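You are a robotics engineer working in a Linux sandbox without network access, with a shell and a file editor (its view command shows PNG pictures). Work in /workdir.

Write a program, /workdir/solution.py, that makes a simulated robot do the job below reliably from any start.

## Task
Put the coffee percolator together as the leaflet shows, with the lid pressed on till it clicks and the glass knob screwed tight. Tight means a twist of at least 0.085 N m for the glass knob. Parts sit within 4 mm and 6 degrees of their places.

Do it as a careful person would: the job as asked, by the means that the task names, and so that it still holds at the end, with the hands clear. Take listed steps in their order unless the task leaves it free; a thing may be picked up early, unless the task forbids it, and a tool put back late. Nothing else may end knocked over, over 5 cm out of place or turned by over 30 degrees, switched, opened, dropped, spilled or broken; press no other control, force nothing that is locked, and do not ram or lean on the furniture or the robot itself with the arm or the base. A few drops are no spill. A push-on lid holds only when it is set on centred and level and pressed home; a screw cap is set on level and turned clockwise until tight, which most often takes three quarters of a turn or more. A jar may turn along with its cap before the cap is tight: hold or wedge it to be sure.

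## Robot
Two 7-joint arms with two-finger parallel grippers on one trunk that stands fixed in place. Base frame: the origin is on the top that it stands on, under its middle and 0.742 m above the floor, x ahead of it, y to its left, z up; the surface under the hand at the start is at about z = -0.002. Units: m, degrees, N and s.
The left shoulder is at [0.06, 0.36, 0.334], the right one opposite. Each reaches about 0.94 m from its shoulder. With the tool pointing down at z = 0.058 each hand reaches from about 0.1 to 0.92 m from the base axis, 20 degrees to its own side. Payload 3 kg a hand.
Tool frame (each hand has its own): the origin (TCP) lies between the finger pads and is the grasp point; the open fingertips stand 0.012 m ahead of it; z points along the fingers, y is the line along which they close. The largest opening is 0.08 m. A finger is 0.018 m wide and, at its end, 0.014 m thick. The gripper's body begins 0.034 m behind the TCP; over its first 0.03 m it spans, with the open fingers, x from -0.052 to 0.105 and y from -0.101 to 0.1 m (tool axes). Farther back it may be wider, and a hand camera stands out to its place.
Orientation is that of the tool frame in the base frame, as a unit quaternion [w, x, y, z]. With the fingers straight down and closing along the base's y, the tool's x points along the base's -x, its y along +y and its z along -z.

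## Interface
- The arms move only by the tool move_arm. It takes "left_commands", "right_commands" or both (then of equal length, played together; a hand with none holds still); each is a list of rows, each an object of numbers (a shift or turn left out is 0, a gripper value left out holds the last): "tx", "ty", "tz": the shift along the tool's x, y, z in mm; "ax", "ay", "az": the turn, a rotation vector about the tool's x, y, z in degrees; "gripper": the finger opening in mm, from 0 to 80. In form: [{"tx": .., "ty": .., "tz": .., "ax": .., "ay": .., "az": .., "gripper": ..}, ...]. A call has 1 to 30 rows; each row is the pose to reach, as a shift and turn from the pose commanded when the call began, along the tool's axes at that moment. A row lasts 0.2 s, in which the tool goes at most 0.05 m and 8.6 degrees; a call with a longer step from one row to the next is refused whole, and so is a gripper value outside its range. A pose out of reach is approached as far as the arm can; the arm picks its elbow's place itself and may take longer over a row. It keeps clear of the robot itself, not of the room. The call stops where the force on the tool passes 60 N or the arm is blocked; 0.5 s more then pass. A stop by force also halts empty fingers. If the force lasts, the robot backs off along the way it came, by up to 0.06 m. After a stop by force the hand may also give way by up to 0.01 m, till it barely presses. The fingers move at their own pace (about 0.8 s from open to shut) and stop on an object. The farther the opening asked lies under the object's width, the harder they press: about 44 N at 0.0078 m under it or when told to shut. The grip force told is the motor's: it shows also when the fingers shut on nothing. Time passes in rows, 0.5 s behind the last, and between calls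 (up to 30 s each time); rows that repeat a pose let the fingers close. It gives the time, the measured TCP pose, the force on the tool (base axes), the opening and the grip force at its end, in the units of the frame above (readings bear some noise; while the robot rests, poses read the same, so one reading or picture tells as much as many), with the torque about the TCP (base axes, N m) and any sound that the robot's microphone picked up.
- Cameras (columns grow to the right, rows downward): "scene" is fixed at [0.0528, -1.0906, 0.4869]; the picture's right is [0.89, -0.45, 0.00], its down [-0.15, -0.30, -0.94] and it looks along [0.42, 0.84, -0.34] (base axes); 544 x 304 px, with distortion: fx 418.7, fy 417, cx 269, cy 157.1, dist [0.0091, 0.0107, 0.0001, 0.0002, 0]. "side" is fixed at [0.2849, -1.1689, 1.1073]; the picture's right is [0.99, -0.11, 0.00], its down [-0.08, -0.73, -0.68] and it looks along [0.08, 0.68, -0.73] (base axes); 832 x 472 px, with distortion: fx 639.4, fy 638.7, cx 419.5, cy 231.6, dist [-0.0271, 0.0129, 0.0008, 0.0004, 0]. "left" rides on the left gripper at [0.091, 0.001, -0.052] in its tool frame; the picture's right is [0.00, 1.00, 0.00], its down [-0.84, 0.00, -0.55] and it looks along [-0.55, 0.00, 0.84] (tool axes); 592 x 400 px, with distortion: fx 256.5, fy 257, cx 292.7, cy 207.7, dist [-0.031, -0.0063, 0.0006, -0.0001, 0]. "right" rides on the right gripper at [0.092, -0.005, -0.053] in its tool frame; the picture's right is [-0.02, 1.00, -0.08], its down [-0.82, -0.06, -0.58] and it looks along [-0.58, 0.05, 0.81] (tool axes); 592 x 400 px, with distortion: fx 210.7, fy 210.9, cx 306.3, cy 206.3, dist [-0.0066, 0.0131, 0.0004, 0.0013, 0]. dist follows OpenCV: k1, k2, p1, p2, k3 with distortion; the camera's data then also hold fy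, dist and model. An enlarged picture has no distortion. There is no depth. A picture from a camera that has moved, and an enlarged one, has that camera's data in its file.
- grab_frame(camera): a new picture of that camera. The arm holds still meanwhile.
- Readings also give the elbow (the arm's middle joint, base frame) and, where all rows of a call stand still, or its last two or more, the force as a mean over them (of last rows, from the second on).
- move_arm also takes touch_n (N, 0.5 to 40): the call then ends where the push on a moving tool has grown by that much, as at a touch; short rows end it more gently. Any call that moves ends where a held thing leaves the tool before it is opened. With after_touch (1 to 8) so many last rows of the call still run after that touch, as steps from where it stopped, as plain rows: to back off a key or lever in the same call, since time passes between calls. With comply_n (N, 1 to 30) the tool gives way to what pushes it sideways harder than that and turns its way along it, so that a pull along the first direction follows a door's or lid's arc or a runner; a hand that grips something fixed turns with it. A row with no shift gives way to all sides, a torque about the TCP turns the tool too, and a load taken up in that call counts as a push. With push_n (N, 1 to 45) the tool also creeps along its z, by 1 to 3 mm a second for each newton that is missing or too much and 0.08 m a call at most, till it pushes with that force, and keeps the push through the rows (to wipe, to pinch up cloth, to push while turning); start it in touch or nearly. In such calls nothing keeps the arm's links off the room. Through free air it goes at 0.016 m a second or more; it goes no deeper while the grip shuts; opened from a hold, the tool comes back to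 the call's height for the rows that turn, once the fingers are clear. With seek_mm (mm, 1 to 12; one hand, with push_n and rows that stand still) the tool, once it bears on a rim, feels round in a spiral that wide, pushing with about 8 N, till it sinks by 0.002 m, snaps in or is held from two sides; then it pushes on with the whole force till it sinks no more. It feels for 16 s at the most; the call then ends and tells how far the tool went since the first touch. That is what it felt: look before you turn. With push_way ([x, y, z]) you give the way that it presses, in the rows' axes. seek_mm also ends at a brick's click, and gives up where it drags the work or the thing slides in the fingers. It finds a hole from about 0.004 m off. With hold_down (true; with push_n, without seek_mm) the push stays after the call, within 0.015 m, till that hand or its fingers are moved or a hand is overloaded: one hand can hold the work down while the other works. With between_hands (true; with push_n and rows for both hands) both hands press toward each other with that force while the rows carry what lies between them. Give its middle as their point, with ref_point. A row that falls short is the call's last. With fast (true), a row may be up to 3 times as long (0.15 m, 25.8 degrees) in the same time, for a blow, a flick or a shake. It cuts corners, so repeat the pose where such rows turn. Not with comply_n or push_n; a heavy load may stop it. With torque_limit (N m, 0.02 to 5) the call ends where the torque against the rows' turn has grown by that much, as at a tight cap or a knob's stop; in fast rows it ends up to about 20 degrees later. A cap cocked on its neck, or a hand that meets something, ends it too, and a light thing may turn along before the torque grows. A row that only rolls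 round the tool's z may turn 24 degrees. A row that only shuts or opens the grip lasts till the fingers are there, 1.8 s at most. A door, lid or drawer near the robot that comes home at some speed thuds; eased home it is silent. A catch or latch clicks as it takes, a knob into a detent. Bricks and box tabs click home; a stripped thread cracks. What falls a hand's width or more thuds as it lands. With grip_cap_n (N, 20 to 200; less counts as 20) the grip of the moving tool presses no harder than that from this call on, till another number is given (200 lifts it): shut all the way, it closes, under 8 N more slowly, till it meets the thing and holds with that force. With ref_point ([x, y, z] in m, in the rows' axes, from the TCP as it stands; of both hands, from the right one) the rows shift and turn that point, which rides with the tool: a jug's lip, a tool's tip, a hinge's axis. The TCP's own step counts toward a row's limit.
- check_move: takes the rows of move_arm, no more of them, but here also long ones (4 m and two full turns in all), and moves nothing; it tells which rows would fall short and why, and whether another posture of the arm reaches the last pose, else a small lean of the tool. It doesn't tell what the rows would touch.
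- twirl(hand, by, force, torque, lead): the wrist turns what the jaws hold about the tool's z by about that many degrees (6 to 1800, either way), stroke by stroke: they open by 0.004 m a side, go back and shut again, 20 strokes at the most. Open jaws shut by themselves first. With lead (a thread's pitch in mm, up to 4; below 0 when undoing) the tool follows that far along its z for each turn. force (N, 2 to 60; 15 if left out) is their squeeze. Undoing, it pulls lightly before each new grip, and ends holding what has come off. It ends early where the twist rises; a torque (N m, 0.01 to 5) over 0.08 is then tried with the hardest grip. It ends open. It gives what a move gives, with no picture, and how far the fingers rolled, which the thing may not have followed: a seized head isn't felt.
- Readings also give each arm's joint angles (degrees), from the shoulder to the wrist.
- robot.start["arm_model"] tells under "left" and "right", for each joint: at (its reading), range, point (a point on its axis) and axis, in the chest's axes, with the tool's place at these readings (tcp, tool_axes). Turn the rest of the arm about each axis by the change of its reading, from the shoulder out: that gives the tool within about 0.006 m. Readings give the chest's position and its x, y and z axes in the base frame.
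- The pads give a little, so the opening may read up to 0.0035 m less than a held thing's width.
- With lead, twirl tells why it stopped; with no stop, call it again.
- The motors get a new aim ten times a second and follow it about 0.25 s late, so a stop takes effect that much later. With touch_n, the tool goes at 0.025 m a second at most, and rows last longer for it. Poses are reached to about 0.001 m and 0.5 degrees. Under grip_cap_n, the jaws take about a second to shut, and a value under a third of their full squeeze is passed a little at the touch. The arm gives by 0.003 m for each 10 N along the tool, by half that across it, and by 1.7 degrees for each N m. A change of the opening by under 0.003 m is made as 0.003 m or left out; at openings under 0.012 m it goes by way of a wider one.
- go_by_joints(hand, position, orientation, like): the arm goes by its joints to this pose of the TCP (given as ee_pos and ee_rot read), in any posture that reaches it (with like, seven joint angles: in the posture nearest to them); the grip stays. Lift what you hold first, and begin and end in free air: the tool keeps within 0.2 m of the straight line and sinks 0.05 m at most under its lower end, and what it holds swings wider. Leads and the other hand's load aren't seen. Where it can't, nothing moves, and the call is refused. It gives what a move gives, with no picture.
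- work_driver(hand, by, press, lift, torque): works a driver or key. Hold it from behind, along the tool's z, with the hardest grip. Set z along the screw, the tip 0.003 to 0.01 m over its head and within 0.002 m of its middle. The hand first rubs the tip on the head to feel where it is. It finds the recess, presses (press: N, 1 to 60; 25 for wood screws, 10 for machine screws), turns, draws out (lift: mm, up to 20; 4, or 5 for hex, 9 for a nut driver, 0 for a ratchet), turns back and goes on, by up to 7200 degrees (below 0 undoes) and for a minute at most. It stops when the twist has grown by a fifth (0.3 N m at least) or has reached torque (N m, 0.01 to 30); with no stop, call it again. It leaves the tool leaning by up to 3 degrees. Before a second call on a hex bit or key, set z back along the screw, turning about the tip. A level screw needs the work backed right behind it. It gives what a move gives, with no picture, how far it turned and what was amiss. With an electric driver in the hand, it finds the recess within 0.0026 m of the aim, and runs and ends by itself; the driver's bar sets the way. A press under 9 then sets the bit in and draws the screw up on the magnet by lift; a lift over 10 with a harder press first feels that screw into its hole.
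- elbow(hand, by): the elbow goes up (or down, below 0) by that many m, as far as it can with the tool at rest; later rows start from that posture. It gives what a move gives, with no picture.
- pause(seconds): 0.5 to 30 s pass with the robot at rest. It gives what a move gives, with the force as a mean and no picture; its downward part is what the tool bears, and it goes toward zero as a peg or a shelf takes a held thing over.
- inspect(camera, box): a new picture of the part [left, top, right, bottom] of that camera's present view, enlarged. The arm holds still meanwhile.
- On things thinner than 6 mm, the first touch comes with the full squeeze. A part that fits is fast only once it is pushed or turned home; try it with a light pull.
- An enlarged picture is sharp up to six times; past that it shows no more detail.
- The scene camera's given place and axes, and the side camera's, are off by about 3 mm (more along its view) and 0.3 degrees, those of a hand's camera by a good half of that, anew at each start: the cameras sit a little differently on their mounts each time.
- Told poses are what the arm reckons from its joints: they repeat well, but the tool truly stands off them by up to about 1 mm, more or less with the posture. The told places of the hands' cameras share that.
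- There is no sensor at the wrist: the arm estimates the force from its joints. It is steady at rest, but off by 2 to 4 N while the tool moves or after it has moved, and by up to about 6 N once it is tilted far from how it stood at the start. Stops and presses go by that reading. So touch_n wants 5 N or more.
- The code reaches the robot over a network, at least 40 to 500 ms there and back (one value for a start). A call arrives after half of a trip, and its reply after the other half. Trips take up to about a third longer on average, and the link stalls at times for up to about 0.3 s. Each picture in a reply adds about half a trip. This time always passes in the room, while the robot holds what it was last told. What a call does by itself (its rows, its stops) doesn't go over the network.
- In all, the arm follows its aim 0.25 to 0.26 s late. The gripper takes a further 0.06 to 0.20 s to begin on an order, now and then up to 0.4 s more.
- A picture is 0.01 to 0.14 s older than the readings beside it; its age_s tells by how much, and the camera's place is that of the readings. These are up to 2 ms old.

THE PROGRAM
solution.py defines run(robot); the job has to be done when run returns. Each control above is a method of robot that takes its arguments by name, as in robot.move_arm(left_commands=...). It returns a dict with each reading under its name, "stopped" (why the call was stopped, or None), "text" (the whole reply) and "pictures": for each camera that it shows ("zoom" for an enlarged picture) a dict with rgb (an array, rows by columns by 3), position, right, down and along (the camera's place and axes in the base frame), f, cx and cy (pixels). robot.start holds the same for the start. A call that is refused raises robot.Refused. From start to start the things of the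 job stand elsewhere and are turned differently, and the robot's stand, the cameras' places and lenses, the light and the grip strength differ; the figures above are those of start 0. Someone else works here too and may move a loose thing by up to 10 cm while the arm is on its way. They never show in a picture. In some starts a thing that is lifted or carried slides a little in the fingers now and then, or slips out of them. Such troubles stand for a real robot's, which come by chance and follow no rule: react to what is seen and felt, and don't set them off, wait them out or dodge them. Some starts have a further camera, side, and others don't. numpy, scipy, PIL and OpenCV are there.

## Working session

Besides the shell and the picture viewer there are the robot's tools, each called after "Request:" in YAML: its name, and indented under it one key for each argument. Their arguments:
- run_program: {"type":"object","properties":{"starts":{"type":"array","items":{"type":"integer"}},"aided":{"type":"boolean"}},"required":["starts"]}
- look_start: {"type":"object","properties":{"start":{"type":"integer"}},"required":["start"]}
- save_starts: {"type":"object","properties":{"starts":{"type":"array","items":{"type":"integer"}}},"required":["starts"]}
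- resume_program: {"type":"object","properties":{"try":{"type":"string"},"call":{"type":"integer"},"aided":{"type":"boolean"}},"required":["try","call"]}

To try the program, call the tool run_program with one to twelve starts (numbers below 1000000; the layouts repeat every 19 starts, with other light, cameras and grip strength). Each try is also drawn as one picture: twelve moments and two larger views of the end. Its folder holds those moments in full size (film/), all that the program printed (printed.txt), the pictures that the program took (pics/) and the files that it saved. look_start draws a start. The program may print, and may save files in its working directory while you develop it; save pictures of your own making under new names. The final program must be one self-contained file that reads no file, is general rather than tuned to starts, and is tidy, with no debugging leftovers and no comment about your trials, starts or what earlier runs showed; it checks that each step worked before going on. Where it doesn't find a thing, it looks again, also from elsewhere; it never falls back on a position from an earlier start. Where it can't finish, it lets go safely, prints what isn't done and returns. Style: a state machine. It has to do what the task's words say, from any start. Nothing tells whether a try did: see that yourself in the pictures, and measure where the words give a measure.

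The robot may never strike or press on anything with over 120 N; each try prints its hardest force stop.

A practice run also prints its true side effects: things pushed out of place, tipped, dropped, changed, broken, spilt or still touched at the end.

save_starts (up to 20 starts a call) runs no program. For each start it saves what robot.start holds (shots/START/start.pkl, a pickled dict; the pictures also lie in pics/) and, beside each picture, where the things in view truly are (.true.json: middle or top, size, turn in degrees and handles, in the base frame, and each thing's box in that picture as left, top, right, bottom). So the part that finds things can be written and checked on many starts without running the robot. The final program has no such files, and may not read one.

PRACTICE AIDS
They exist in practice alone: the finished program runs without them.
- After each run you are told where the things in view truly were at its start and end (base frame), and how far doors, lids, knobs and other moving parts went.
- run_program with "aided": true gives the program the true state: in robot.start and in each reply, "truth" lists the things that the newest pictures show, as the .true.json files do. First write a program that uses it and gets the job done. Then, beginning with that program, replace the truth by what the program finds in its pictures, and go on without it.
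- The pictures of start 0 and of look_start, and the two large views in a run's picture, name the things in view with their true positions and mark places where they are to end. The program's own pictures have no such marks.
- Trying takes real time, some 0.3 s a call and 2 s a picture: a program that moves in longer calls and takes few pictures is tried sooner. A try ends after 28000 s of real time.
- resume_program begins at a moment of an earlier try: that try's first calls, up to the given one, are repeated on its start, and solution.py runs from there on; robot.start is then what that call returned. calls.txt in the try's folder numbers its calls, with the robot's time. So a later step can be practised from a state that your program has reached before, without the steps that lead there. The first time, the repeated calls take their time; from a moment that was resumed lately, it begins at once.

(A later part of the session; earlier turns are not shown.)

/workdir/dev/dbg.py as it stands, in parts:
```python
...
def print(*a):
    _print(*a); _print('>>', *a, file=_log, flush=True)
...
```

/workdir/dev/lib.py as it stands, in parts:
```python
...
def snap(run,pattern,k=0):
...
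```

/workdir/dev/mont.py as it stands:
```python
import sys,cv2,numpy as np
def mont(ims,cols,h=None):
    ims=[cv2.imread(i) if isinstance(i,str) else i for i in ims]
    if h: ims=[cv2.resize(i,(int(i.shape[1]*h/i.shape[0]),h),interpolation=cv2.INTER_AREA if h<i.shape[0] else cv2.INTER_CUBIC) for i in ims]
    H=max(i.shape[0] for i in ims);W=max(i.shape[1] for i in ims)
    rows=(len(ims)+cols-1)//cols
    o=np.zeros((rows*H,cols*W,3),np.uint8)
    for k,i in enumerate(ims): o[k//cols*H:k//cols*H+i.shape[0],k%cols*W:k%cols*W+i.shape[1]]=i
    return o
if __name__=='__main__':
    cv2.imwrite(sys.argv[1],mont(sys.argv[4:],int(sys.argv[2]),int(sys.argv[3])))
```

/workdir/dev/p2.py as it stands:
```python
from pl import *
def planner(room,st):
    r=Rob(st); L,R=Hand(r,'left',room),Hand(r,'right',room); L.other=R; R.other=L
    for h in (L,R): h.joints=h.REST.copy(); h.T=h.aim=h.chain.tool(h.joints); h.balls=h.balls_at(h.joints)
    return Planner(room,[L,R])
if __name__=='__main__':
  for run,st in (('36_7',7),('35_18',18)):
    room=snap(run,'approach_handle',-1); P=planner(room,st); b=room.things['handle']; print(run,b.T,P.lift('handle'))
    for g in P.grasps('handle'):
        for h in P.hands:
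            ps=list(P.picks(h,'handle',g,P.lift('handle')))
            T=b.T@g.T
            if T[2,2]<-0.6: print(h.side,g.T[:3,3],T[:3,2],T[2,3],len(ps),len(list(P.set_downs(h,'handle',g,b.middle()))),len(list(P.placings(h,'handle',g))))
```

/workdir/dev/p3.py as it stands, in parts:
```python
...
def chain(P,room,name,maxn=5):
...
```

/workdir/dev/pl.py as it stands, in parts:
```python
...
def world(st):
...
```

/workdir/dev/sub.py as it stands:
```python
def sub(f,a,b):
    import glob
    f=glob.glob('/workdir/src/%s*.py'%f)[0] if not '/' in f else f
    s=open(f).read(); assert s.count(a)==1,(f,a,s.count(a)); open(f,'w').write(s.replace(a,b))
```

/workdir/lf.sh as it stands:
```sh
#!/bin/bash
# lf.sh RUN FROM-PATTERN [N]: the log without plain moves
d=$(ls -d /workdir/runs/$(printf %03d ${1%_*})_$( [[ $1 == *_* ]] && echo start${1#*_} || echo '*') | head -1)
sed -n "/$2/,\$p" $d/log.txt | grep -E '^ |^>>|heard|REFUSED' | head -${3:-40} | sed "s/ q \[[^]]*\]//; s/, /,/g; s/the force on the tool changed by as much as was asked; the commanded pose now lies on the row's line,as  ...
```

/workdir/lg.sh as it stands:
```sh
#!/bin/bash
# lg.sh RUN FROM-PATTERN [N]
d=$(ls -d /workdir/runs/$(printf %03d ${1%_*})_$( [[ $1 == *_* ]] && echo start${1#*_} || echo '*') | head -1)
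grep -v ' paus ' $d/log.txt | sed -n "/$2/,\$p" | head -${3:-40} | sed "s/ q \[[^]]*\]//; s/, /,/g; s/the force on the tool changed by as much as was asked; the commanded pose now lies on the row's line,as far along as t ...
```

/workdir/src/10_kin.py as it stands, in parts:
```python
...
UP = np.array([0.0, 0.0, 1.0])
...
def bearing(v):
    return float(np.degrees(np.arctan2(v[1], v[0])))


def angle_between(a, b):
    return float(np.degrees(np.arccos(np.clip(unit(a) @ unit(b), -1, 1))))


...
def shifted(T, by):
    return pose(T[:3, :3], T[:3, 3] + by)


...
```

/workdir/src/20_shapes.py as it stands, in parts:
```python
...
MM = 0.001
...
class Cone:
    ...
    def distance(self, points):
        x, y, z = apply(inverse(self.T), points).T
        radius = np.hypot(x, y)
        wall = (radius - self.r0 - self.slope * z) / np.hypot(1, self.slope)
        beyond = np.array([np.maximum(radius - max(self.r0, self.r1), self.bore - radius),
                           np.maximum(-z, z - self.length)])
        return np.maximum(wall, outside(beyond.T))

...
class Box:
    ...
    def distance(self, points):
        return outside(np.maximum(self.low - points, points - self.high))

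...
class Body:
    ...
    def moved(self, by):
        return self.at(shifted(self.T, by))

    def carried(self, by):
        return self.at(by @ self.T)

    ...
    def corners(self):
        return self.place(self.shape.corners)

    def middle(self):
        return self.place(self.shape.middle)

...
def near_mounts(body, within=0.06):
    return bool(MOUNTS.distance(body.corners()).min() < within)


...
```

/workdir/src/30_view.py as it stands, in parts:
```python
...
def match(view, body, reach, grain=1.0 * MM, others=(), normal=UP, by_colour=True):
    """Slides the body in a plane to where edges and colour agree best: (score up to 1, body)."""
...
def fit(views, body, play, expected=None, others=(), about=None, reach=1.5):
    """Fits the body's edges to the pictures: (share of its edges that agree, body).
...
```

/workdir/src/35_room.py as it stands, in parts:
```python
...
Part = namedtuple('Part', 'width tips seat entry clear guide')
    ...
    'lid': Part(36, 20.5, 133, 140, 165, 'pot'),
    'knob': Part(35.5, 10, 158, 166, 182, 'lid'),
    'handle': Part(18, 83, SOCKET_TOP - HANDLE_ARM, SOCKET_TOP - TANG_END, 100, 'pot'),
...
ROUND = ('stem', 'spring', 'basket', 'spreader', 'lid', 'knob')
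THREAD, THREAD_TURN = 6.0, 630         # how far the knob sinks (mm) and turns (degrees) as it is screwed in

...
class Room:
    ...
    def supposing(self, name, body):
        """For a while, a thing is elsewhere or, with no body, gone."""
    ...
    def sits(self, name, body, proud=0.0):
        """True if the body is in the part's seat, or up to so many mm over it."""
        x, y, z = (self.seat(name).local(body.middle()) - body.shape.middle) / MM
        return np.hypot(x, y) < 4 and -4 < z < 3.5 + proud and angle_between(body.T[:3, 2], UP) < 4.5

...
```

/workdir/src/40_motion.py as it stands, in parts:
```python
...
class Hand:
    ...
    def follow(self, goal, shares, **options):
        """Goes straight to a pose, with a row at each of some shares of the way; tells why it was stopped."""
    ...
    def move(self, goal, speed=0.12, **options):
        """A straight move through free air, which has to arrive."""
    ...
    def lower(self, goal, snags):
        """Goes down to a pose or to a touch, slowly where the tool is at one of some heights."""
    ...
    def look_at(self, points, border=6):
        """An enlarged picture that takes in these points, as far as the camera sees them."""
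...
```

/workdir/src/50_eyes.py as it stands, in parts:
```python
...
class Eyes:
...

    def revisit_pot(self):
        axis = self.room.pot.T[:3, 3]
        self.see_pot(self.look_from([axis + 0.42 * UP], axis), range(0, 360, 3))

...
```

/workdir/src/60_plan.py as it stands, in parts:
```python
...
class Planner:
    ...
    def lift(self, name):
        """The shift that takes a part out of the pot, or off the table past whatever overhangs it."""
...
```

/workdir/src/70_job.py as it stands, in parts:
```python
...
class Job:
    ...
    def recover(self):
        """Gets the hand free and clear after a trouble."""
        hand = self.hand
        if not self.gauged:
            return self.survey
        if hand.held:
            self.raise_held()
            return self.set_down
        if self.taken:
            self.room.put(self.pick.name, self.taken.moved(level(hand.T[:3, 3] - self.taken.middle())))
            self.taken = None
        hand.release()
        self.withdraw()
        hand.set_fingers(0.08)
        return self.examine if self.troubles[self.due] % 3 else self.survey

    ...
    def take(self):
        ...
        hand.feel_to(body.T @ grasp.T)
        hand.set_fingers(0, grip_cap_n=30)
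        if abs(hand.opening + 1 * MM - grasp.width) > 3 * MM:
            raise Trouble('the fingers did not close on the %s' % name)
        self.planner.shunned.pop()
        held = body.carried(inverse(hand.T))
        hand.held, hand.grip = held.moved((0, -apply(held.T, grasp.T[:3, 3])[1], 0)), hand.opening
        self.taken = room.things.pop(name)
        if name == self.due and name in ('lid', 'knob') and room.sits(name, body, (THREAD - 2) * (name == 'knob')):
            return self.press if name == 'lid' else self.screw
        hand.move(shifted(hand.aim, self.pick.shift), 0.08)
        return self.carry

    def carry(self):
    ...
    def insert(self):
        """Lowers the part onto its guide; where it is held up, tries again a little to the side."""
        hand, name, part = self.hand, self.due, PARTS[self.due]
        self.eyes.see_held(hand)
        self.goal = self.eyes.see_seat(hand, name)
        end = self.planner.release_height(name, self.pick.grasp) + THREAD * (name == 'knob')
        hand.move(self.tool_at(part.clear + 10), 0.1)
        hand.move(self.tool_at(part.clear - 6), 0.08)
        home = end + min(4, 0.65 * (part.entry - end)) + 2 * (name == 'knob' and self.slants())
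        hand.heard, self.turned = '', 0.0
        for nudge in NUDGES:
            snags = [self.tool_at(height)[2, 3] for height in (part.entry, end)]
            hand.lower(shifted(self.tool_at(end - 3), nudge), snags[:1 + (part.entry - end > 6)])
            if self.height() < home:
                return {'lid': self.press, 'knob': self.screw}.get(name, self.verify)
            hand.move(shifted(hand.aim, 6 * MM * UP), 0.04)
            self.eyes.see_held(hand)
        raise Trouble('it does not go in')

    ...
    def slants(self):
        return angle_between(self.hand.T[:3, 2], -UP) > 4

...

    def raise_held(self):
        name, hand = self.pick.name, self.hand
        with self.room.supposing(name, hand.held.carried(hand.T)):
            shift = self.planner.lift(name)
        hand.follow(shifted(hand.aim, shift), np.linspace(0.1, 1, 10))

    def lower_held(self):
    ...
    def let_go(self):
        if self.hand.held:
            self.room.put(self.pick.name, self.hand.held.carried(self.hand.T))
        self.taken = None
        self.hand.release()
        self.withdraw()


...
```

```bash
cd /workdir; cat src/20_shapes.py | sed -n 120,251p; cat dev/pl.py dev/lib.py
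```

```text
    inner edges show through glass, and blur tells how far off an edge may seem (mm).
    """

    def __init__(self, solids, edges=(), colour=None, share=0.6, ridges=(), inner=(), blur=0.5):
        self.solids, self.edges, self.ridges, self.inner = solids, list(edges), ridges, inner
        self.colour, self.share, self.blur = colour, share, blur
        self.corners = np.vstack([solid.corners for solid in solids])
        self.middle = solids[0].corners.mean(0)
        self.radius = np.ptp(solids[0].corners[:, 1]) / 2
        self.length = np.ptp(self.corners, axis=0).max()
        self.slack = 100 * 0.5 * MM / self.length      # how far its size may seem off in a picture, in percent

    def hides(self, points, eye):
        return np.any([solid.hides(points, eye) for solid in self.solids], axis=0)


class Body:
    """A shape at a pose and a size."""

    def __init__(self, shape, T, size=1.0):
        self.shape, self.T, self.size = shape, T, size

    def at(self, T):
        return Body(self.shape, T, self.size)

    def moved(self, by):
        return self.at(shifted(self.T, by))

    def carried(self, by):
        return self.at(by @ self.T)

    def turned(self, degrees):
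        return self.at(pose(turn('z', degrees), self.middle()) @ shifted(self.T, -self.middle()))

    def place(self, points):
        return apply(self.T, np.asarray(points) * self.size)

    def local(self, points):
        return apply(inverse(self.T), points) / self.size

    def corners(self):
        return self.place(self.shape.corners)

    def middle(self):
        return self.place(self.shape.middle)

    def lies(self):
        return self.T[2, 2] < 0.5

    def hides(self, points, eye):
        return self.shape.hides(self.local(points), self.local(eye))

    def distance(self, points):
        points = self.local(points)
        return self.size * np.min([solid.distance(points) for solid in self.shape.solids], axis=0)

    def edges(self, eye):
        """Points and tangents, in its own frame, of the edges that it does not hide itself."""
        eye = self.local(eye)
        outline = [edge for solid in self.shape.solids for edge in solid.outline(eye)]
        outline += [ridge[~self.shape.hides(ridge[:, :3], 2 * ridge[:, :3] - eye)] for ridge in self.shape.ridges]
        edges = np.vstack(self.shape.edges + outline)
        return np.vstack([edges[~self.shape.hides(edges[:, :3], eye)], *self.shape.inner])


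SOCKET_X, SOCKET_TOP = 57.1, 114.5
TANG_X, TANG_END, HANDLE_ARM, HANDLE_TOP = -39.0, 57.0, 87.0, 101.0

SHAPES = {
    'pot': Shape([Cone(0, 140, 50, bore=47), Cone(0, 4, 50, outlined=False),
                  Box((50, -11.9, 87.3), (63.9, 11.9, SOCKET_TOP)),
                  Cone((-49, 0, 59.8), (-69, 0, 78.8), 10.7, 10), Cone((-68.5, 0, 80), (-75.2, 0, 111), 9.7, 7.4),
                  Cone((-76, 0, 114.9), (-94, 0, 132), 7.2, 5.9)],
                 [circle(47.1, 140), circle(50.3, 140), circle(50.5, 136), circle(50, 0, 24)]
                 + [line((x, -8, SOCKET_TOP), (x, 8, SOCKET_TOP)) for x in (53.4, 60.9)]
                 + [line((54, y, SOCKET_TOP), (60, y, SOCKET_TOP), 3) for y in (-8.7, 8.7)], 'any'),
    'stem': Shape([Cone(0, 3, 28, outlined=False), Cone(3, 12, 28, 4.5), Cone(12, 143, 4),
                   Cone(143, 146, 4, 2.6, outlined=False), Cone(62, 63.6, 7.5, outlined=False)],
                  [circle(28.1, 3.2), circle(7.5, 63.7, 16), circle(2.6, 146, 16)], 'pale', 0.45),
    'spring': Shape([Cone(0.5, 17.5, 6.8), Cone(0, 18, 4, outlined=False)], [], 'brass', 0.35, [circle(6.7, 0.7), circle(6.7, 17.3)]),
    'basket': Shape([Cone(2, 42, 42, bore=39.4), Cone(0, 3, 40, outlined=False), Cone(3, 51, 7.2, bore=4.55)],
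                    [circle(42, 42), circle(39.4, 42), circle(42, 2, 30), circle(7.2, 51, 16), circle(4.55, 52, 16)],
                    'pale', 0.45),
    'spreader': Shape([Cone(0, 2.6, 42, bore=7.8, outlined=False), Cone(2.6, 15, 12, bore=7.8, outlined=False)],
                      [circle(42.1, 2.6), circle(7.8, 15.1), circle(12, 15.1)], 'pale'),
    'lid': Shape([Cone(0, 7, 46.2, bore=42, outlined=False), Cone(7, 9, 52, bore=42, outlined=False),
                  Cone(9, 19, 52, 18, bore=13.5, outlined=False), Cone(19, 32, 18, bore=13.5, outlined=False)],
                 [circle(52.15, 9), circle(18, 33), circle(13.5, 32), circle(18, 19, 20), circle(44.5, 0, 30)],
                 'any'),
    'knob': Shape([Cone(7, 22.2, 18, 16.9), Cone(0, 7, 12.5), Cone(22.2, 29.4, 16.9, 12), Cone(29.4, 33, 12, 4.2),
                   Cone(20, 30.5, 16.5, 9.5, outlined=False)],
                  [circle(12.5, 0, 20)], 'pale', ridges=[circle(16.9, 22.2), circle(12, 29.4), circle(4.2, 33, 8)],
                  inner=[circle(18.05, 7), circle(12.5, 7, 16)]),
    'handle': Shape([Box((-10.6, -9.8, 0), (10.6, 9.8, HANDLE_TOP), 3.5),
                     Box((TANG_X - 3, -8.8, HANDLE_ARM), (-7, 8.8, HANDLE_TOP), 3.5),
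                     Box((TANG_X - 3, -8, TANG_END), (TANG_X + 3, 8, HANDLE_ARM))], [], 'black', 0.5),
    'block': Shape([Box((-35, -30, 0), (35, 30, 34))], [], 'wood'),
    'leaflet': Shape([Box((0, -240, 0), (180, 240, 330))]),
}
CLOSED_POT = Shape(SHAPES['pot'].solids + [Cone(140, 142, 52, outlined=False), Cone(142, 152, 52, 18, outlined=False)],
                   SHAPES['pot'].edges + [circle(52.15, 142, 120)], 'any')
# On their sides, the stem shows as a bright band that is narrower than its tube, and the knob only by its outline.
ON_ITS_SIDE = {
    'stem': Shape([Cone(12, 146, 3.1), *SHAPES['stem'].solids[:2]], [circle(28.1, 3.2)], 'pale', 0.25,
                  [circle(28.1, 0)], blur=1.3),
    'knob': Shape(SHAPES['knob'].solids, [], 'pale', 0.95,
                  [circle(16.9, 22.2, 20), circle(12, 29.4, 14), circle(12.5, 0, 40), circle(18, 7, 50)], blur=0.7),
}
LEAFLET_LEAN = 29.0
MOUNTS = Body(Shape([Cone(0, 150, 62)] + [Cone((55, y, 0), (55, y, 400), 72) for y in (-360, 360)]
                    + [Box((-100, y - 95, -10), (160, y + 95, 12)) for y in (-360, 360)]), pose())


def near_mounts(body, within=0.06):
    return bool(MOUNTS.distance(body.corners()).min() < within)


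def gripper_shape(opening):
    """The fingers and the palm, in the tool frame."""
    solids, edges = [Box((-22, -102, -60), (22, 102, -33), outlined=False)], []
    for way in (-1, 1):
        def at(x, y, z):
            return np.array([x, way * (opening / MM / 2 + y), z])
        solids += [Box(at(-9.5, -0.3, -7), at(9.5, 15.5, 12.7), outlined=False),
                   Box(at(-10.5, 8, -16), at(10.5, 22, -6), outlined=False),
                   Box(at(-11.5, 11, -35), at(11.5, 27, -15), outlined=False)]
        edges += [line(at(8.8, 9.4, -4.5), at(8.8, 9.4, 8), 12), line(at(8.8, 14.3, -3), at(8.8, 14.3, 8)),
                  line(at(8.8, 2, -5.1), at(8.8, 8, -5.1)), line(at(-8.8, 0.5, -5.1), at(-8.8, 6, -5.2)),
                  line(at(7.2, 1.5, 11.2), at(7.2, 12.5, 11.45), 10)]
    return Shape(solids, edges)


from lib import *
class Rob:
    Refused=Exception
    def check_move(s,**k): return dict(text='',stopped=None)
    def __init__(s,n): s.start=pickle.load(open(f'/workdir/shots/{n}/start.pkl','rb'))
def world(st):
    T=truth(st); room=Room(); room.unseen_height=0
    p=T['pot']; room.size=s=p['size'][2]/0.14; room.table=p['centre'][2]-p['size'][2]/2
    for n,t in T.items():
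        R=turn('z',t['yaw']); c=np.array(t['centre'])
        if n=='leaflet':
            room.things[n]=Body(SHAPES[n],pose(turn('ZY',(t['yaw']+90,29)),(*(c-0.096*R[:,1])[:2],room.table)))
        elif n in SHAPES: room.things[n]=room.resting(n,t['yaw']).moved(level(c+R[:,0]*{'pot':0.0155,'handle':0.0157}.get(n,0)*s))
    r=Rob(st); L,R=Hand(r,'left',room),Hand(r,'right',room); L.other=R; R.other=L
    return room,Planner(room,[L,R])
def tag(k): return '%s%s%.1f p%.0f'%(k.name[:3]+' ',k.hand.side[0],k.cost,angle_between(k.grasp.T[:3,2],-UP))+(' x%.0f'%(k.grasp.T[0,3]*1000) if k.name=='handle' else '') if k else 'NONE'
def plan(P,n):
    k=P.direct(n)
    if k: return tag(k)
    k=P.by_the_table(n)
    if k: return 'TABLE '+tag(k)
    k=P.making_room(n)
    return n+' ROOM '+tag(k)+(' %.3f'%norm(k.shift) if k else '')
if __name__=='__main__':
  for st in map(int,sys.argv[1:]):
    room,P=world(st); out=[]; t0=time.process_time()
    for n in PARTS:
        if n in room.things: out.append(plan(P,n))
        room.seated.append(n); room.put('pot',room.pot)
    print(st,'|'.join(out),'t%.0f'%(time.process_time()-t0),flush=True)
import glob,pickle,sys,json,time,re
sys.path.insert(0,'/workdir/dev')
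from mont import mont
exec(compile(''.join(open(f).read() for f in sorted(glob.glob('/workdir/src/*.py'))),'/workdir/solution.py','exec'))
np.set_printoptions(precision=4,suppress=True,linewidth=200)
def rundir(n):
    a=str(n).split('_'); return sorted(glob.glob(f'/workdir/runs/{int(a[0]):03d}_'+('start'+a[1] if len(a)>1 else '*')))[0]
class _H: pass
def loadv(run,n):
    d=pickle.load(open(f'{rundir(run)}/v{n:03d}.pkl','rb'))
    h=_H(); h.opening=d['opening']; h.mount=inverse(d['tool'])@d['T']; h.side=d['side']
    v=View(dict(rgb=cv2.imdecode(d['png'],1)[:,:,::-1].copy(),f=d['f'],cx=d['centre'][0],cy=d['centre'][1]),h,d['tool']); v.side=d['side']; v.told=d['told']; v.n=n
    return v
def bgr(v): return v.rgb[:,:,::-1].copy()
if __name__=='__main__':
    cv2.imwrite('/workdir/pics/a.png',mont([bgr(loadv(sys.argv[1],int(n))) for n in sys.argv[4:]],int(sys.argv[2]),int(sys.argv[3])))
def draw(v,bodies,others=(),im=None):
    im=bgr(v) if im is None else im
    for b in bodies:
        P,px,n=v.edges_of(b,[o for o in others if o is not b])
        if not len(P): continue
        g=v.pixel_size(b.place(P)); off,pl=v.nearest_edges(px,n,max(2,0.5*MM/np.median(g)))
        ok=(pl>0.15)&(np.abs(off)<np.maximum(0.45*MM/g,1.3))
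        for p,k in zip(px,ok): cv2.circle(im,tuple(np.round(p*8).astype(int)),12,(0,255,0) if k else (0,0,255),-1,cv2.LINE_AA,3)
    return im
def remount(v,m):
    v.T=v.tool@m; v.eye=v.T[:3,3]; return v
def truth(s):
    th={}
    for k in range(s%19,200,19):
        for f in glob.glob(f'/workdir/shots/{k}/pics/*.true.json'):
            for t in json.load(open(f))['things']: th[{'plate':'spreader'}.get(t['name'].split()[-1],t['name'].split()[-1])]=t
    return th
def snap(run,pattern,k=0):
    import zlib
    d=pickle.loads(zlib.decompress(open(sorted(glob.glob(rundir(run)+'/s*_%s.pk'%pattern),key=lambda f:int(f.split('/s')[-1].split('_')[0]))[k],'rb').read()))
    SH=dict(SHAPES,closed=CLOSED_POT, **{'side_'+k:v for k,v in ON_ITS_SIDE.items()}); room=Room()
    room.table,room.size,room.bare=(d['room'][x][1] for x in ('table','size','bare')); room.unseen_height=0
    room.seated=[x[1] for x in d['room']['seated'][1]]
    room.things={n:Body(SH[x[1]],x[2],x[3]) for n,x in d['room']['things'][1].items()}
    return room
```

```bash
cd /workdir; W=170 ./lg.sh 40_47 "^300 move" 200 | grep -v "see_held\|stopped in row\|^ height" | head -70; grep -n "45[0-9]\.\| 453" runs/040_start47/log.txt | grep stop | cut -c1-300
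```

```text
300 move l t 443.2 [0.4503,0.0997,0.0386] F [-1.5,1.8,3.8] Mz 0.1 op 0.0316 28.1 
303 move l t 448.2 [0.4501,0.0997,0.0134] F [-1.7,0.9,2.7] Mz 0.01 op 0.0435 0.0 
304 move l t 449.6 [0.4487,0.1016,0.0735] F [-0.3,-0.2,0.2] Mz -0.15 op 0.0435 0.1 
== examine knob call 304
305 go_b l t 451.4 [0.5584,0.3629,0.3475] F [-2.4,-1.1,3.2] Mz 0.07 op 0.0435 0.1 dq2.2 
306 go_b l t 453.4 [0.325,0.5456,0.6124] F [-1.6,0.3,2.3] Mz -0.05 op 0.0435 0.1 dq2.1 
307 go_b r t 455.7 [0.4207,-0.0634,0.3213] F [-0.3,2.1,-0.3] Mz 0.0 op 0.0503 0.1 dq2.7 
 fit see_pot closed v79 ag 1.00 at [375.9 -67.4 -7.2] d [-0.1 -0. 0.4] tilt 0.0 yaw 111.9 s 0.924
310 go_b r t 460.5 [0.3257,-0.5458,0.6118] F [-0.2,0.4,0.2] Mz -0.09 op 0.0503 0.1 dq1.9 
311 go_b l t 463.1 [0.5332,0.0828,0.3983] F [-2.7,3.2,2.0] Mz -0.15 op 0.0435 0.0 dq1.8 
314 go_b l t 466.2 [0.4283,0.1038,0.4016] F [-1.1,-0.6,1.9] Mz -0.18 op 0.0435 0.0 dq4.9 
 search knob v80..81 109 score 0.63 (array([450.,100., 6.]),'tilt 0 yaw 1') cpu 6
317 go_b l t 475.1 [0.5062,0.0175,0.2496] F [-1.5,2.9,1.9] Mz -0.22 op 0.0435 0.1 dq1.6 
320 go_b l t 478.5 [0.4511,0.1491,0.2724] F [-1.4,0.7,2.3] Mz 0.13 op 0.0435 0.0 dq6.8 
 search knob v82..83 109 score 0.69 (array([451.,100., 6.]),'tilt 0 yaw -0') cpu 6
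 fit locate knob v83 ag 0.86 at [450.8 100. -7.4] d [0. 0. 0.4] tilt 0.0 yaw -0.0 s 0.923
 locate knob (array([451.,100., 6.]),0) true ([0.45,0.1,0.008],85.0,0)
== approach knob call 322
323 move l t 488.4 [0.4511,0.149,0.2723] F [-1.6,0.6,2.3] Mz 0.14 op 0.0476 0.1 
324 go_b l t 490.4 [0.4513,0.1002,0.0736] F [-1.7,0.7,3.8] Mz 0.18 op 0.0476 0.1 dq0.8 
== take knob call 325
 fit take knob v84 ag 0.96 at [450.4 99.6 -7.3] d [-0. 0.5 0.1] tilt 0.0 yaw -0.0 s 0.927
327 move l t 493.4 [0.4501,0.0997,0.0492] F [-2.5,1.1,3.6] Mz 0.2 op 0.0476 0.1 {'touch_n': 9} 
328 move l t 495.4 [0.4509,0.0998,0.0158] F [-1.4,-0.6,4.1] Mz 0.06 op 0.0476 0.1 {'touch_n': 9} 
 fit take knob v85 ag 0.96 at [450.3 99.9 -7.1] d [-0.1 0.2 0.2] tilt 0.0 yaw -0.0 s 0.929
 fit take knob v85 ag 0.97 at [450.3 99.9 -7. ] d [ 0.3 -1.5 -2.1] tilt 0.0 yaw -0.0 s 0.928
330 move l t 496.7 [0.4501,0.1003,0.0146] F [-1.0,-0.9,3.7] Mz 0.22 op 0.0476 0.0 {'touch_n': 9} 
331 move l t 498.1 [0.4501,0.1003,0.0145] F [-1.1,-0.9,3.7] Mz 0.23 op 0.0313 27.9 {'grip_cap_n': 30} 
332 move l t 499.7 [0.4501,0.0999,0.0839] F [-0.2,1.1,2.0] Mz -0.09 op 0.0313 27.4 
== carry knob call 332
333 go_b l t 501.4 [0.4617,-0.0174,0.2072] F [-2.1,2.0,2.6] Mz -0.12 op 0.0313 27.8 dq0.3 
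== insert knob call 334
 fit see_pot closed v87 ag 0.95 at [375.8 -68.6 -7.7] d [ 0. -0.3 -0.5] tilt 0.0 yaw 111.7 s 0.924
 fit see_seat lid v88 ag 0.95 at [375.7 -68.7 115.1] d [-0.1 -0.1 -0. ] tilt 0.1 yaw 111.7 s 0.924
338 move l t 505.1 [0.3754,-0.0682,0.1909] F [-0.4,0.4,2.0] Mz 0.01 op 0.0313 28.2 
339 move l t 505.9 [0.3755,-0.0684,0.1766] F [-1.9,1.0,3.1] Mz 0.13 op 0.0313 27.6 
342 move l t 509.9 [0.3757,-0.0691,0.174] F [-1.9,0.6,2.7] Mz -0.16 op 0.0313 28.2 
346 move l t 514.3 [0.3761,-0.0689,0.174] F [-0.2,-0.7,1.9] Mz -0.01 op 0.0313 27.8 
350 move l t 518.6 [0.3756,-0.068,0.1742] F [-0.8,-0.2,2.3] Mz -0.2 op 0.0313 27.7 
354 move l t 522.9 [0.3753,-0.0684,0.174] F [-0.5,-0.9,2.1] Mz -0.1 op 0.0313 27.9 
358 move l t 527.2 [0.3755,-0.0692,0.1739] F [-1.5,1.1,2.1] Mz -0.23 op 0.0313 27.8 
362 move l t 531.3 [0.3764,-0.0694,0.1744] F [-0.9,1.1,1.1] Mz -0.14 op 0.0313 27.5 
366 move l t 536.2 [0.3767,-0.0675,0.1731] F [-1.0,-0.1,1.7] Mz 0.01 op 0.0313 27.7 
370 move l t 540.4 [0.3764,-0.0678,0.1747] F [-1.1,1.8,1.4] Mz -0.06 op 0.0313 27.3 
374 move l t 545.3 [0.3747,-0.0689,0.1748] F [-1.3,-0.1,2.1] Mz -0.24 op 0.0313 28.1 
378 move l t 549.8 [0.3743,-0.0705,0.174] F [-0.5,-0.1,2.6] Mz -0.2 op 0.0309 27.1 
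382 move l t 554.2 [0.3756,-0.0698,0.1744] F [-1.4,1.3,0.4] Mz -0.15 op 0.0309 27.5 
>> knob: it does not go in
== recover knob call 383
384 move l t 557.0 [0.3758,-0.0696,0.2142] F [-3.3,0.1,2.2] Mz -0.21 op 0.0309 27.5 
== set_down knob call 384
385 go_b l t 560.5 [0.3752,-0.07,0.2437] F [-1.4,0.0,0.6] Mz -0.14 op 0.0309 27.8 dq2.7 
386 go_b l t 562.4 [0.5001,0.0499,0.1135] F [-1.2,-0.5,1.3] Mz 0.13 op 0.0309 27.5 dq1.5 
387 go_b l t 563.3 [0.4997,0.0499,0.083] F [-2.5,1.1,3.6] Mz 0.25 op 0.0309 27.6 dq0.8 
390 move l t 565.9 [0.4997,0.0499,0.0381] F [-0.4,-1.4,3.5] Mz -0.04 op 0.0309 27.6 
393 move l t 571.0 [0.4999,0.0499,0.0146] F [-0.9,0.2,1.4] Mz 0.03 op 0.0428 0.0 
394 move l t 572.4 [0.4984,0.0518,0.0742] F [-1.9,1.2,2.8] Mz -0.23 op 0.0428 0.0 
== examine knob call 394
395 go_b l t 574.2 [0.5851,0.3628,0.3652] F [-1.7,-0.2,2.1] Mz -0.11 op 0.0428 0.1 dq4.2 
396 go_b l t 575.9 [0.3252,0.5458,0.612] F [-1.6,-1.8,1.8] Mz 0.04 op 0.0428 0.0 dq1.7 
397 go_b r t 578.7 [0.4181,-0.0395,0.3207] F [0.0,2.5,-1.5] Mz -0.11 op 0.0503 0.0 dq1.8 
 fit see_pot closed v101 ag 1.00 at [380.2 -64.2 -7.1] d [0. 0.4 0.6] tilt 0.0 yaw 112.0 s 0.924
400 go_b r t 583.3 [0.3251,-0.5461,0.6121] F [-0.9,0.5,-0.9] Mz 0.05 op 0.0503 0.0 dq1.8 
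401 go_b l t 585.9 [0.5297,0.0038,0.4] F [-0.9,0.6,1.9] Mz -0.11 op 0.0428 0.1 dq3.4 
404 go_b l t 588.8 [0.467,0.0891,0.4023] F [0.2,-0.5,1.5] Mz 0.06 op 0.0428 0.2 dq1.1 
 search knob v102..103 109 score 0.60 (array([500., 49., 6.]),'tilt 0 yaw 1') cpu 6
407 go_b l t 597.7 [0.5516,0.0016,0.273] F [-3.0,1.5,3.1] Mz -0.19 op 0.0428 0.1 dq1.4 
410 go_b l t 601.4 [0.4286,0.0745,0.2654] F [0.0,-1.2,2.8] Mz 0.16 op 0.0428 0.0 dq0.2 
 search knob v104..105 109 score 0.65 (array([499., 49., 6.]),'tilt 0 yaw -0') cpu 6
 fit locate knob v105 ag 0.89 at [499.6 49.1 -6.1] d [ 0.4 -0.1 1.6] tilt 0.0 yaw -0.5 s 0.922
845:672 go_b l t 974.6 [0.4764, 0.2032, 0.1595] F [-3.3, 0.5, 0.4] Mz 0.05 op 0.0309 29.6 q [12, 0, 8, 147, 1, 32, -17]  dq24.9  ['stops so far: 7, the hardest at 453 N', 'stopped (left hand): the force on the tool passed its limit at 453 N (the readings are from after the stop); the commanded pose 
846:>> the left arm was stopped: stopped (left hand): the force on the tool passed its limit at 453 N (the readings are from after the stop); the commanded pose is now the measured one
847:673 move l t 975.7 [0.4759, 0.2017, 0.1594] F [-2.3, 0.2, -2.0] Mz -0.03 op 0.0309 30.0 q [12, 0, 8, 147, 0, 32, -16]  {'touch_n': 6} ['stops so far: 7, the hardest at 453 N', "stopped in row 1 (left hand): the force on the tool changed by as much as was asked; the commanded pose now lies on the
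848:674 move l t 976.7 [0.476, 0.2018, 0.1595] F [-2.4, 1.1, 1.6] Mz -0.09 op 0.0428 0.1 q [12, 0, 8, 148, 0, 31, -17]   ['stops so far: 7, the hardest at 453 N']
849:675 move l t 978.1 [0.4756, 0.2022, 0.2192] F [-1.4, -1.1, 0.5] Mz 0.05 op 0.0428 0.0 q [12, -7, 8, 146, 2, 41, -18]   ['stops so far: 7, the hardest at 453 N']
850:676 go_b l t 981.2 [0.3256, 0.5457, 0.6126] F [-0.5, -0.7, 2.8] Mz -0.02 op 0.0428 0.1 q [-33, -34, -1, 109, 0, 105, -34]  dq1.8  ['stops so far: 7, the hardest at 453 N']
```

```bash
cd /workdir; grep -n "^==\|^>>" runs/040_start47/log.txt | sed -n '/call 39[0-9]/,$p' | cut -c1-90 | head -50 | tr '\n' '|'; echo; sed -n 800,845p runs/040_start47/log.txt | sed "s/ q \[[^]]*\]//; s/, /,/g; s/\[.stops.*//" | cut -c1-130
```

```text
492:== examine knob call 394|511:== approach knob call 412|515:== take knob call 415|524:== carry knob call 422|528:== insert knob call 425|589:>> knob: it does not go in|590:== recover knob call 474|592:== set_down knob call 475|603:== examine knob call 485|622:== approach knob call 503|626:== take knob call 506|636:== carry knob call 513|640:== insert knob call 516|702:>> knob: it does not go in|703:== recover knob call 566|705:== set_down knob call 567|716:== examine knob call 577|735:== approach knob call 595|739:== take knob call 598|748:== carry knob call 605|751:== insert knob call 607|812:>> knob: it does not go in|813:== recover knob call 656|815:== set_down knob call 657|818:>> knob: the left arm was stopped: stopped (left hand): the force on the tool passed i|819:== recover knob call 659|821:== set_down knob call 660|823:>> knob: the left arm was stopped: stopped (left hand): the force on the tool passed i|824:== recover knob call 661|826:== set_down knob call 662|828:>> knob: the left arm was stopped: stopped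 (left hand): the force on the tool passed i|829:== recover knob call 663|831:== set_down knob call 664|833:>> knob: the left arm was stopped: stopped (left hand): the force on the tool passed i|834:== recover knob call 665|836:== set_down knob call 666|838:>> knob: the left arm was stopped: stopped (left hand): the force on the tool passed i|839:== finish knob call 667|842:>> the left arm was stopped: stopped (left hand): the force on the tool passed its lim|846:>> the left arm was stopped: stopped (left hand): the force on the tool passed its lim|851:>> Not done: knob, handle not put on.|
647 move l t 921.6 [0.3846,-0.0644,0.1719] F [-1.2,0.2,-4.9] Mz -0.16 op 0.0306 28.8   
   fit see_held knob v163 ag 1.00 at [385.1 -64.3 150.5] d [-0.  0.  0.] tilt 0.1 yaw -6.7 s 0.933
649 move l t 923.8 [0.385,-0.0662,0.1677] F [-0.7,-0.6,1.5] Mz 0.02 op 0.0306 28.3  {'touch_n': 6} ["stopped in row 6 (left hand):
650 move l t 925.1 [0.385,-0.0661,0.1676] F [-1.7,-1.3,3.3] Mz -0.06 op 0.0306 28.5  {'touch_n': 6} ["stopped in row 4 (left hand)
   height knob 166.6
651 move l t 926.0 [0.3843,-0.0654,0.1717] F [-3.2,-0.9,-3.2] Mz -0.17 op 0.0306 28.2   
   fit see_held knob v164 ag 1.00 at [384.8 -65.1 150.3] d [-0.  0.  0.] tilt 0.1 yaw -6.7 s 0.932
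653 move l t 928.0 [0.3879,-0.0677,0.1675] F [-2.9,0.0,3.5] Mz 0.0 op 0.0306 28.6  {'touch_n': 6} ["stopped in row 6 (left hand): 
654 move l t 929.3 [0.3874,-0.0673,0.1676] F [-1.8,-0.6,3.1] Mz -0.04 op 0.0306 28.5  {'touch_n': 6} ["stopped in row 3 (left hand
   height knob 166.6
655 move l t 930.1 [0.3872,-0.0669,0.1717] F [-2.6,-1.0,-4.2] Mz -0.22 op 0.0306 28.6   
   fit see_held knob v165 ag 1.00 at [387.7 -66.8 150.5] d [-0.   0.1  0. ] tilt 0.3 yaw -6.7 s 0.932
>> knob: it does not go in
== recover knob call 656
657 move l t 933.0 [0.3871,-0.067,0.2138] F [-1.0,1.0,-3.9] Mz -0.23 op 0.0306 28.4   
== set_down knob call 657
658 go_b l t 936.3 [0.3873,-0.0662,0.2437] F [-2.9,0.6,-3.6] Mz -0.07 op 0.0306 28.6  dq2.6  
659 go_b l t 937.9 [0.4555,0.0611,0.1649] F [-2.0,1.7,-2.1] Mz 0.11 op 0.0309 30.2  dq6.0  
>> knob: the left arm was stopped: stopped (left hand): the force on the tool passed its limit at 89 N (the readings are from afte
== recover knob call 659
660 move l t 940.5 [0.4545,0.0603,0.2349] F [-1.5,2.0,-4.3] Mz -0.25 op 0.0309 30.0   
== set_down knob call 660
661 go_b l t 943.9 [0.4986,0.0778,0.1623] F [-0.9,2.2,0.8] Mz 0.05 op 0.0309 30.1  dq10.3  
>> knob: the left arm was stopped: stopped (left hand): the force on the tool passed its limit at 74 N (the readings are from afte
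== recover knob call 661
662 move l t 946.5 [0.4983,0.0766,0.2319] F [-2.6,0.4,-3.2] Mz -0.24 op 0.0309 29.8   
== set_down knob call 662
663 go_b l t 949.8 [0.5127,0.094,0.1592] F [-0.3,2.5,1.8] Mz -0.05 op 0.0309 30.5  dq10.0  
>> knob: the left arm was stopped: stopped (left hand): the force on the tool passed its limit at 443 N (the readings are from aft
== recover knob call 663
664 move l t 952.4 [0.512,0.0943,0.2277] F [-1.8,0.8,-4.0] Mz -0.33 op 0.0309 30.0   
== set_down knob call 664
665 go_b l t 955.7 [0.5152,0.0866,0.1583] F [-0.2,1.7,5.6] Mz -0.12 op 0.0309 30.6  dq12.4  
>> knob: the left arm was stopped: stopped (left hand): the force on the tool passed its limit at 87 N (the readings are from afte
== recover knob call 665
666 move l t 958.3 [0.5151,0.087,0.2273] F [-0.8,1.2,-2.7] Mz -0.11 op 0.0309 30.5   
== set_down knob call 666
667 go_b l t 961.0 [0.521,0.0989,0.1589] F [-0.5,-3.5,0.0] Mz 0.05 op 0.0309 29.2  dq9.1  
>> knob: the left arm was stopped: stopped (left hand): the force on the tool passed its limit at 163 N (the readings are from aft
== finish knob call 667
668 move l t 963.7 [0.5211,0.0987,0.2292] F [-1.7,1.5,-2.9] Mz -0.24 op 0.0309 29.3   
669 go_b l t 966.9 [0.514,0.0922,0.1594] F [-1.8,-1.1,-2.3] Mz -0.15 op 0.0309 29.4  dq22.6  
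>> the left arm was stopped: stopped (left hand): the force on the tool passed its limit at 60 N (the readings are from after the 
670 go_b l t 969.5 [0.3249,0.5461,0.6128] F [-1.3,1.3,-3.6] Mz -0.14 op 0.0309 30.1  dq1.7  
671 go_b l t 973.0 [0.529,0.366,0.3364] F [-2.2,-0.4,-1.6] Mz 0.07 op 0.0309 29.7  dq0.2  
672 go_b l t 974.6 [0.4764,0.2032,0.1595] F [-3.3,0.5,0.4] Mz 0.05 op 0.0309 29.6  dq24.9  
```

```bash
cd /workdir/dev; cat > /tmp/e.py <<'EOF'
from sub import sub
sub('35',"'knob': Part(35.5, 10, 158, 166, 182, 'lid')","'knob': Part(35.5, 10, 159, 166, 182, 'lid')")
sub('35',"THREAD, THREAD_TURN = 6.0, 630 ","THREAD, THREAD_TURN = 5.0, 630 ")
sub('70',"""        home = end + min(4, 0.65 * (part.entry - end)) + 2 * (name == 'knob' and self.slants())
""","""        home = part.entry + 3.5 if name == 'knob' else end + min(4, 0.65 * (part.entry - end))
""")
sub('70',"""        if hand.held:
            self.raise_held()
            return self.set_down
""","""        if hand.held:
            self.raise_held()
            return self.set_down if hand.held else self.examine
""")
sub('70',"""room.sits(name, body, (THREAD - 2) * (name == 'knob')):
            return self.press if name == 'lid' else self.screw
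        hand.move(shifted(hand.aim, self.pick.shift), 0.08)
        return self.carry
""","""room.sits(name, body, THREAD * (name == 'knob')):
            return self.press if name == 'lid' else self.screw
        start = hand.aim
        hand.move(shifted(start, self.pick.shift), 0.08)
        if self.is_caught(start):
            return self.verify if name == 'lid' else self.screw
        return self.carry
""")
sub('70',"""    def raise_held(self):
        name, hand = self.pick.name, self.hand
        with self.room.supposing(name, hand.held.carried(hand.T)):
            shift = self.planner.lift(name)
        hand.follow(shifted(hand.aim, shift), np.linspace(0.1, 1, 10))
""","""    def is_caught(self, start):
        \"\"\"True if the part just lifted from a pose has taken the pot along; then both are lowered again.\"\"\"
        hand = self.hand
        was_on = self.room.pot.distance(hand.held.carried(start).corners()).min() < 0.03
        if not (was_on and self.pick.name in ('lid', 'knob') and self.eyes.pot_follows(hand, (hand.T - start)[:3, 3])):
            return False
        hand.lower(start, [start[2, 3]])
        self.fastened['lid'] += 1
        return True

    def raise_held(self):
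        name, hand, start = self.pick.name, self.hand, self.hand.aim
        with self.room.supposing(name, hand.held.carried(hand.T)):
            shift = self.planner.lift(name)
        hand.follow(shifted(start, shift), np.linspace(0.1, 1, 10))
        if self.is_caught(start):
            self.let_go()
""")
sub('50',"""    def revisit_pot(self):
""","""    def pot_follows(self, hand, shift):
        \"\"\"True if the pot is seen to have come along with the held part, rather than to stand where it stood.\"\"\"
        pot = self.room.pot
        view = hand.look_at(np.vstack([pot.corners(), pot.corners() + shift]))
        held = [hand.held.carried(view.tool)]
        stayed, came = (fit([view], match(view, body, 5 * MM, 0.6 * MM, held, by_colour=False)[1],
                            (2, 2, 1, 1, 1, 2, 0), others=held)[0] for body in (pot, pot.moved(shift)))
        return came > stayed

    def revisit_pot(self):
""")
EOF
python3 /tmp/e.py 2>&1 || PYTHONPATH=. python3 /tmp/e.py; cd ..; grep -n "THREAD" src/*.py | cut -c1-170; grep -h "^   height knob" runs/0{3[0-9],40}_*/log.txt | awk '{printf "%d\n",$3}' | sort -n | uniq -c | tr '\n' ';'; W=150 ./lg.sh 40_52 "== take handle" 400 | grep -B9 "did not close" | head -24
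```

```text
Traceback (most recent call last):
  File "/tmp/e.py", line 1, in <module>
    from sub import sub
ModuleNotFoundError: No module named 'sub'
src/35_room.py:16:THREAD, THREAD_TURN = 5.0, 630         # how far the knob sinks (mm) and turns (degrees) as it is screwed in
src/70_job.py:166:        if name == self.due and name in ('lid', 'knob') and room.sits(name, body, THREAD * (name == 'knob')):
src/70_job.py:220:        end = self.planner.release_height(name, self.pick.grasp) + THREAD * (name == 'knob')
src/70_job.py:258:            if self.turned > 2 * THREAD_TURN:
src/70_job.py:259:                self.turned = THREAD_TURN
src/70_job.py:263:            rolled, twist = self.stroke(10 if firm else max(THREAD_TURN - 50 - self.turned, 30), force)
      1 163;      7 164;     38 165;    100 166;     80 167;     18 168;353 move r t 541.1 [0.4506,-0.3896,0.2437] F [-1.7,-1.4,-1.2] Mz 0.05 op 0.0334 0.1 
354 go_b r t 542.8 [0.4129,-0.5214,0.0605] F [0.6,-3.9,-0.1] Mz -0.15 op 0.0334 0.0 dq1.2 
== take handle call 355
 fit take handle v76 ag 0.92 at [ 275.7 -486.8 8.8] d [ 0.9 -0.5 0.1] tilt 0.9 yaw -40.0 s 0.983
357 move r t 545.7 [0.3918,-0.5155,0.0497] F [-0.1,-4.4,-0.1] Mz -0.43 op 0.0334 0.1 {'touch_n': 9} 
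358 move r t 547.7 [0.3632,-0.5084,0.0323] F [0.5,-1.2,-1.7] Mz -0.11 op 0.0334 0.0 {'touch_n': 9} 
 fit take handle v77 ag 0.91 at [ 275.2 -486.5 8.1] d [-0.4 0.3 -0.7] tilt 0.1 yaw -29.7 s 0.984
360 move r t 548.8 [0.3619,-0.5081,0.0313] F [0.0,-2.4,0.1] Mz -0.23 op 0.0334 0.0 {'touch_n': 9} 
361 move r t 550.2 [0.3619,-0.5081,0.0312] F [0.0,-2.4,0.1] Mz -0.22 op 0.0194 26.2 {'grip_cap_n': 30} 
>> handle: the fingers did not close on the handle
--
381 move r t 617.5 [0.3825,-0.4452,0.2541] F [-0.3,-3.1,0.2] Mz -0.16 op 0.0327 0.0 
382 go_b r t 619.3 [0.4027,-0.52,0.0732] F [1.1,-2.5,0.0] Mz -0.14 op 0.0327 0.0 dq0.4 
== take handle call 383
 fit take handle v83 ag 0.94 at [ 274.8 -485.9 9.3] d [ 0.1 -0.1 -0. ] tilt 0.2 yaw -145.4 s 0.982
385 move r t 622.4 [0.385,-0.514,0.0557] F [2.3,-2.1,-0.2] Mz 0.0 op 0.0327 0.2 {'touch_n': 9} 
386 move r t 624.4 [0.3627,-0.5086,0.032] F [0.6,-2.9,0.0] Mz -0.18 op 0.0327 0.1 {'touch_n': 9} 
 fit take handle v84 ag 0.88 at [ 275. -486.3 7.6] d [ 0.2 -0.3 -1.6] tilt 1.1 yaw -0.9 s 0.982
388 move r t 625.5 [0.3618,-0.5081,0.0305] F [-0.3,-1.2,-0.1] Mz -0.14 op 0.0327 0.1 {'touch_n': 9} 
389 move r t 626.9 [0.3619,-0.5074,0.0301] F [0.3,-1.7,-0.5] Mz -0.21 op 0.0194 26.4 {'grip_cap_n': 30} 
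>> handle: the fingers did not close on the handle
--
438 move r t 735.4 [0.3808,-0.4258,0.2669] F [0.8,-2.0,-0.8] Mz -0.01 op 0.0323 0.0 
439 go_b r t 737.0 [0.39,-0.5184,0.0829] F [2.1,-2.2,0.8] Mz 0.01 op 0.0323 0.0 dq0.2 
```

```bash
cd /workdir/dev; cat > /tmp/e.py <<'EOF'
from sub import sub
sub('70',"if abs(hand.opening + 1 * MM - grasp.width) > 3 * MM:","if abs(hand.opening - grasp.width) > 4 * MM:")
EOF
PYTHONPATH=. python3 /tmp/e.py; cat > p5.py <<'EOF'
from p3 import *
room=snap('40_44','approach_handle',0); P=planner(room,6)
for n,b in room.things.items(): print(n,b.middle(),round(bearing(b.T[:3,0])),round(angle_between(b.T[:3,2],UP)))
print(room.table,room.size,P.lift('handle'),near_mounts(room.things['handle']))
t=time.time(); print(chain(P,room,'handle'),time.time()-t)
room,P=world(6)
for n in ('handle','block','pot'): b=room.things[n]; print(n,b.middle(),round(bearing(b.T[:3,0])))
print(room.table,room.size)
EOF
python3 p5.py; cd ..; grep -c " chec " runs/040_start44/log.txt; W=150 ./lf.sh 40_44 "== approach handle" 12; ls runs/040_start44/film | head -20
```

```text
leaflet [ 0.6487 -0.35    0.0957] 0 29
pot [ 0.3119 -0.1547  0.0633] 75 0
block [ 0.25   -0.4899  0.0111] 55 0
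handle [ 0.1402 -0.4357  0.0434] 55 0
stem [ 0.3119 -0.1547  0.0012] 75 0
spring [ 0.3119 -0.1547  0.0697] 75 0
basket [ 0.3119 -0.1547  0.0995] 75 0
spreader [ 0.3119 -0.1547  0.12  ] 75 0
lid [ 0.3119 -0.1547  0.1273] 75 0
knob [ 0.3119 -0.1547  0.1621] 75 0
-0.005264075827196513 0.9628863405432702 [ 0.0291 -0.0275  0.07  ] True
(['Tr6.1 p75 x-15', 'Dl3.3 p15 x-21'], True) 3.3779146671295166
handle [ 0.1257 -0.465   0.0432] 68
block [ 0.25   -0.489   0.0109] -125
pot [ 0.3101 -0.1476  0.062 ] -158
-0.005500000000000005 0.9642857142857143
0
>> handle: there is no way to take it
 see_pot closed v76 ag 1.00 at [312.3 -155.5 -4.7] d [-0.1 0. -0.6] yaw 74.3 s 0.963
 search handle v77..78 168 score 0.56 (([140.,-436., 43.]),'tilt 0 yaw 55') cpu 11
 search handle v79..80 168 score 0.53 (([140.,-435., 43.]),'tilt 0 yaw 55') cpu 5
 locate handle v80 ag 0.92 at [139.8 -435.3 -4.6] d [-0.1 -0.1 0.7] yaw 55.0 s 0.960
 locate handle (([140.,-435., 44.]),0) true ([0.132,-0.447,0.043],55.0,0)
>> handle: there is no way to take it
 see_pot closed v81 ag 1.00 at [312.1 -155.6 -4.7] d [-0.2 -0.1 0.] yaw 74.3 s 0.963
 search handle v82..83 168 score 0.38 (([140.,-435., 43.]),'tilt 0 yaw 55') cpu 6
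 search handle v84..85 168 score 0.53 (([140.,-435., 43.]),'tilt 0 yaw 55') cpu 5
 locate handle v85 ag 0.96 at [140.1 -435.4 -4.9] d [-0. -0.1 0.4] yaw 54.9 s 0.960
 locate handle (([140.,-435., 44.]),0) true ([0.132,-0.447,0.043],55.0,0)
00_0s.png
01_75s.png
02_131s.png
03_185s.png
04_259s.png
05_365s.png
06_566s.png
07_807s.png
08_994s.png
09_1193s.png
10_1485s.png
11_1684s.png
```

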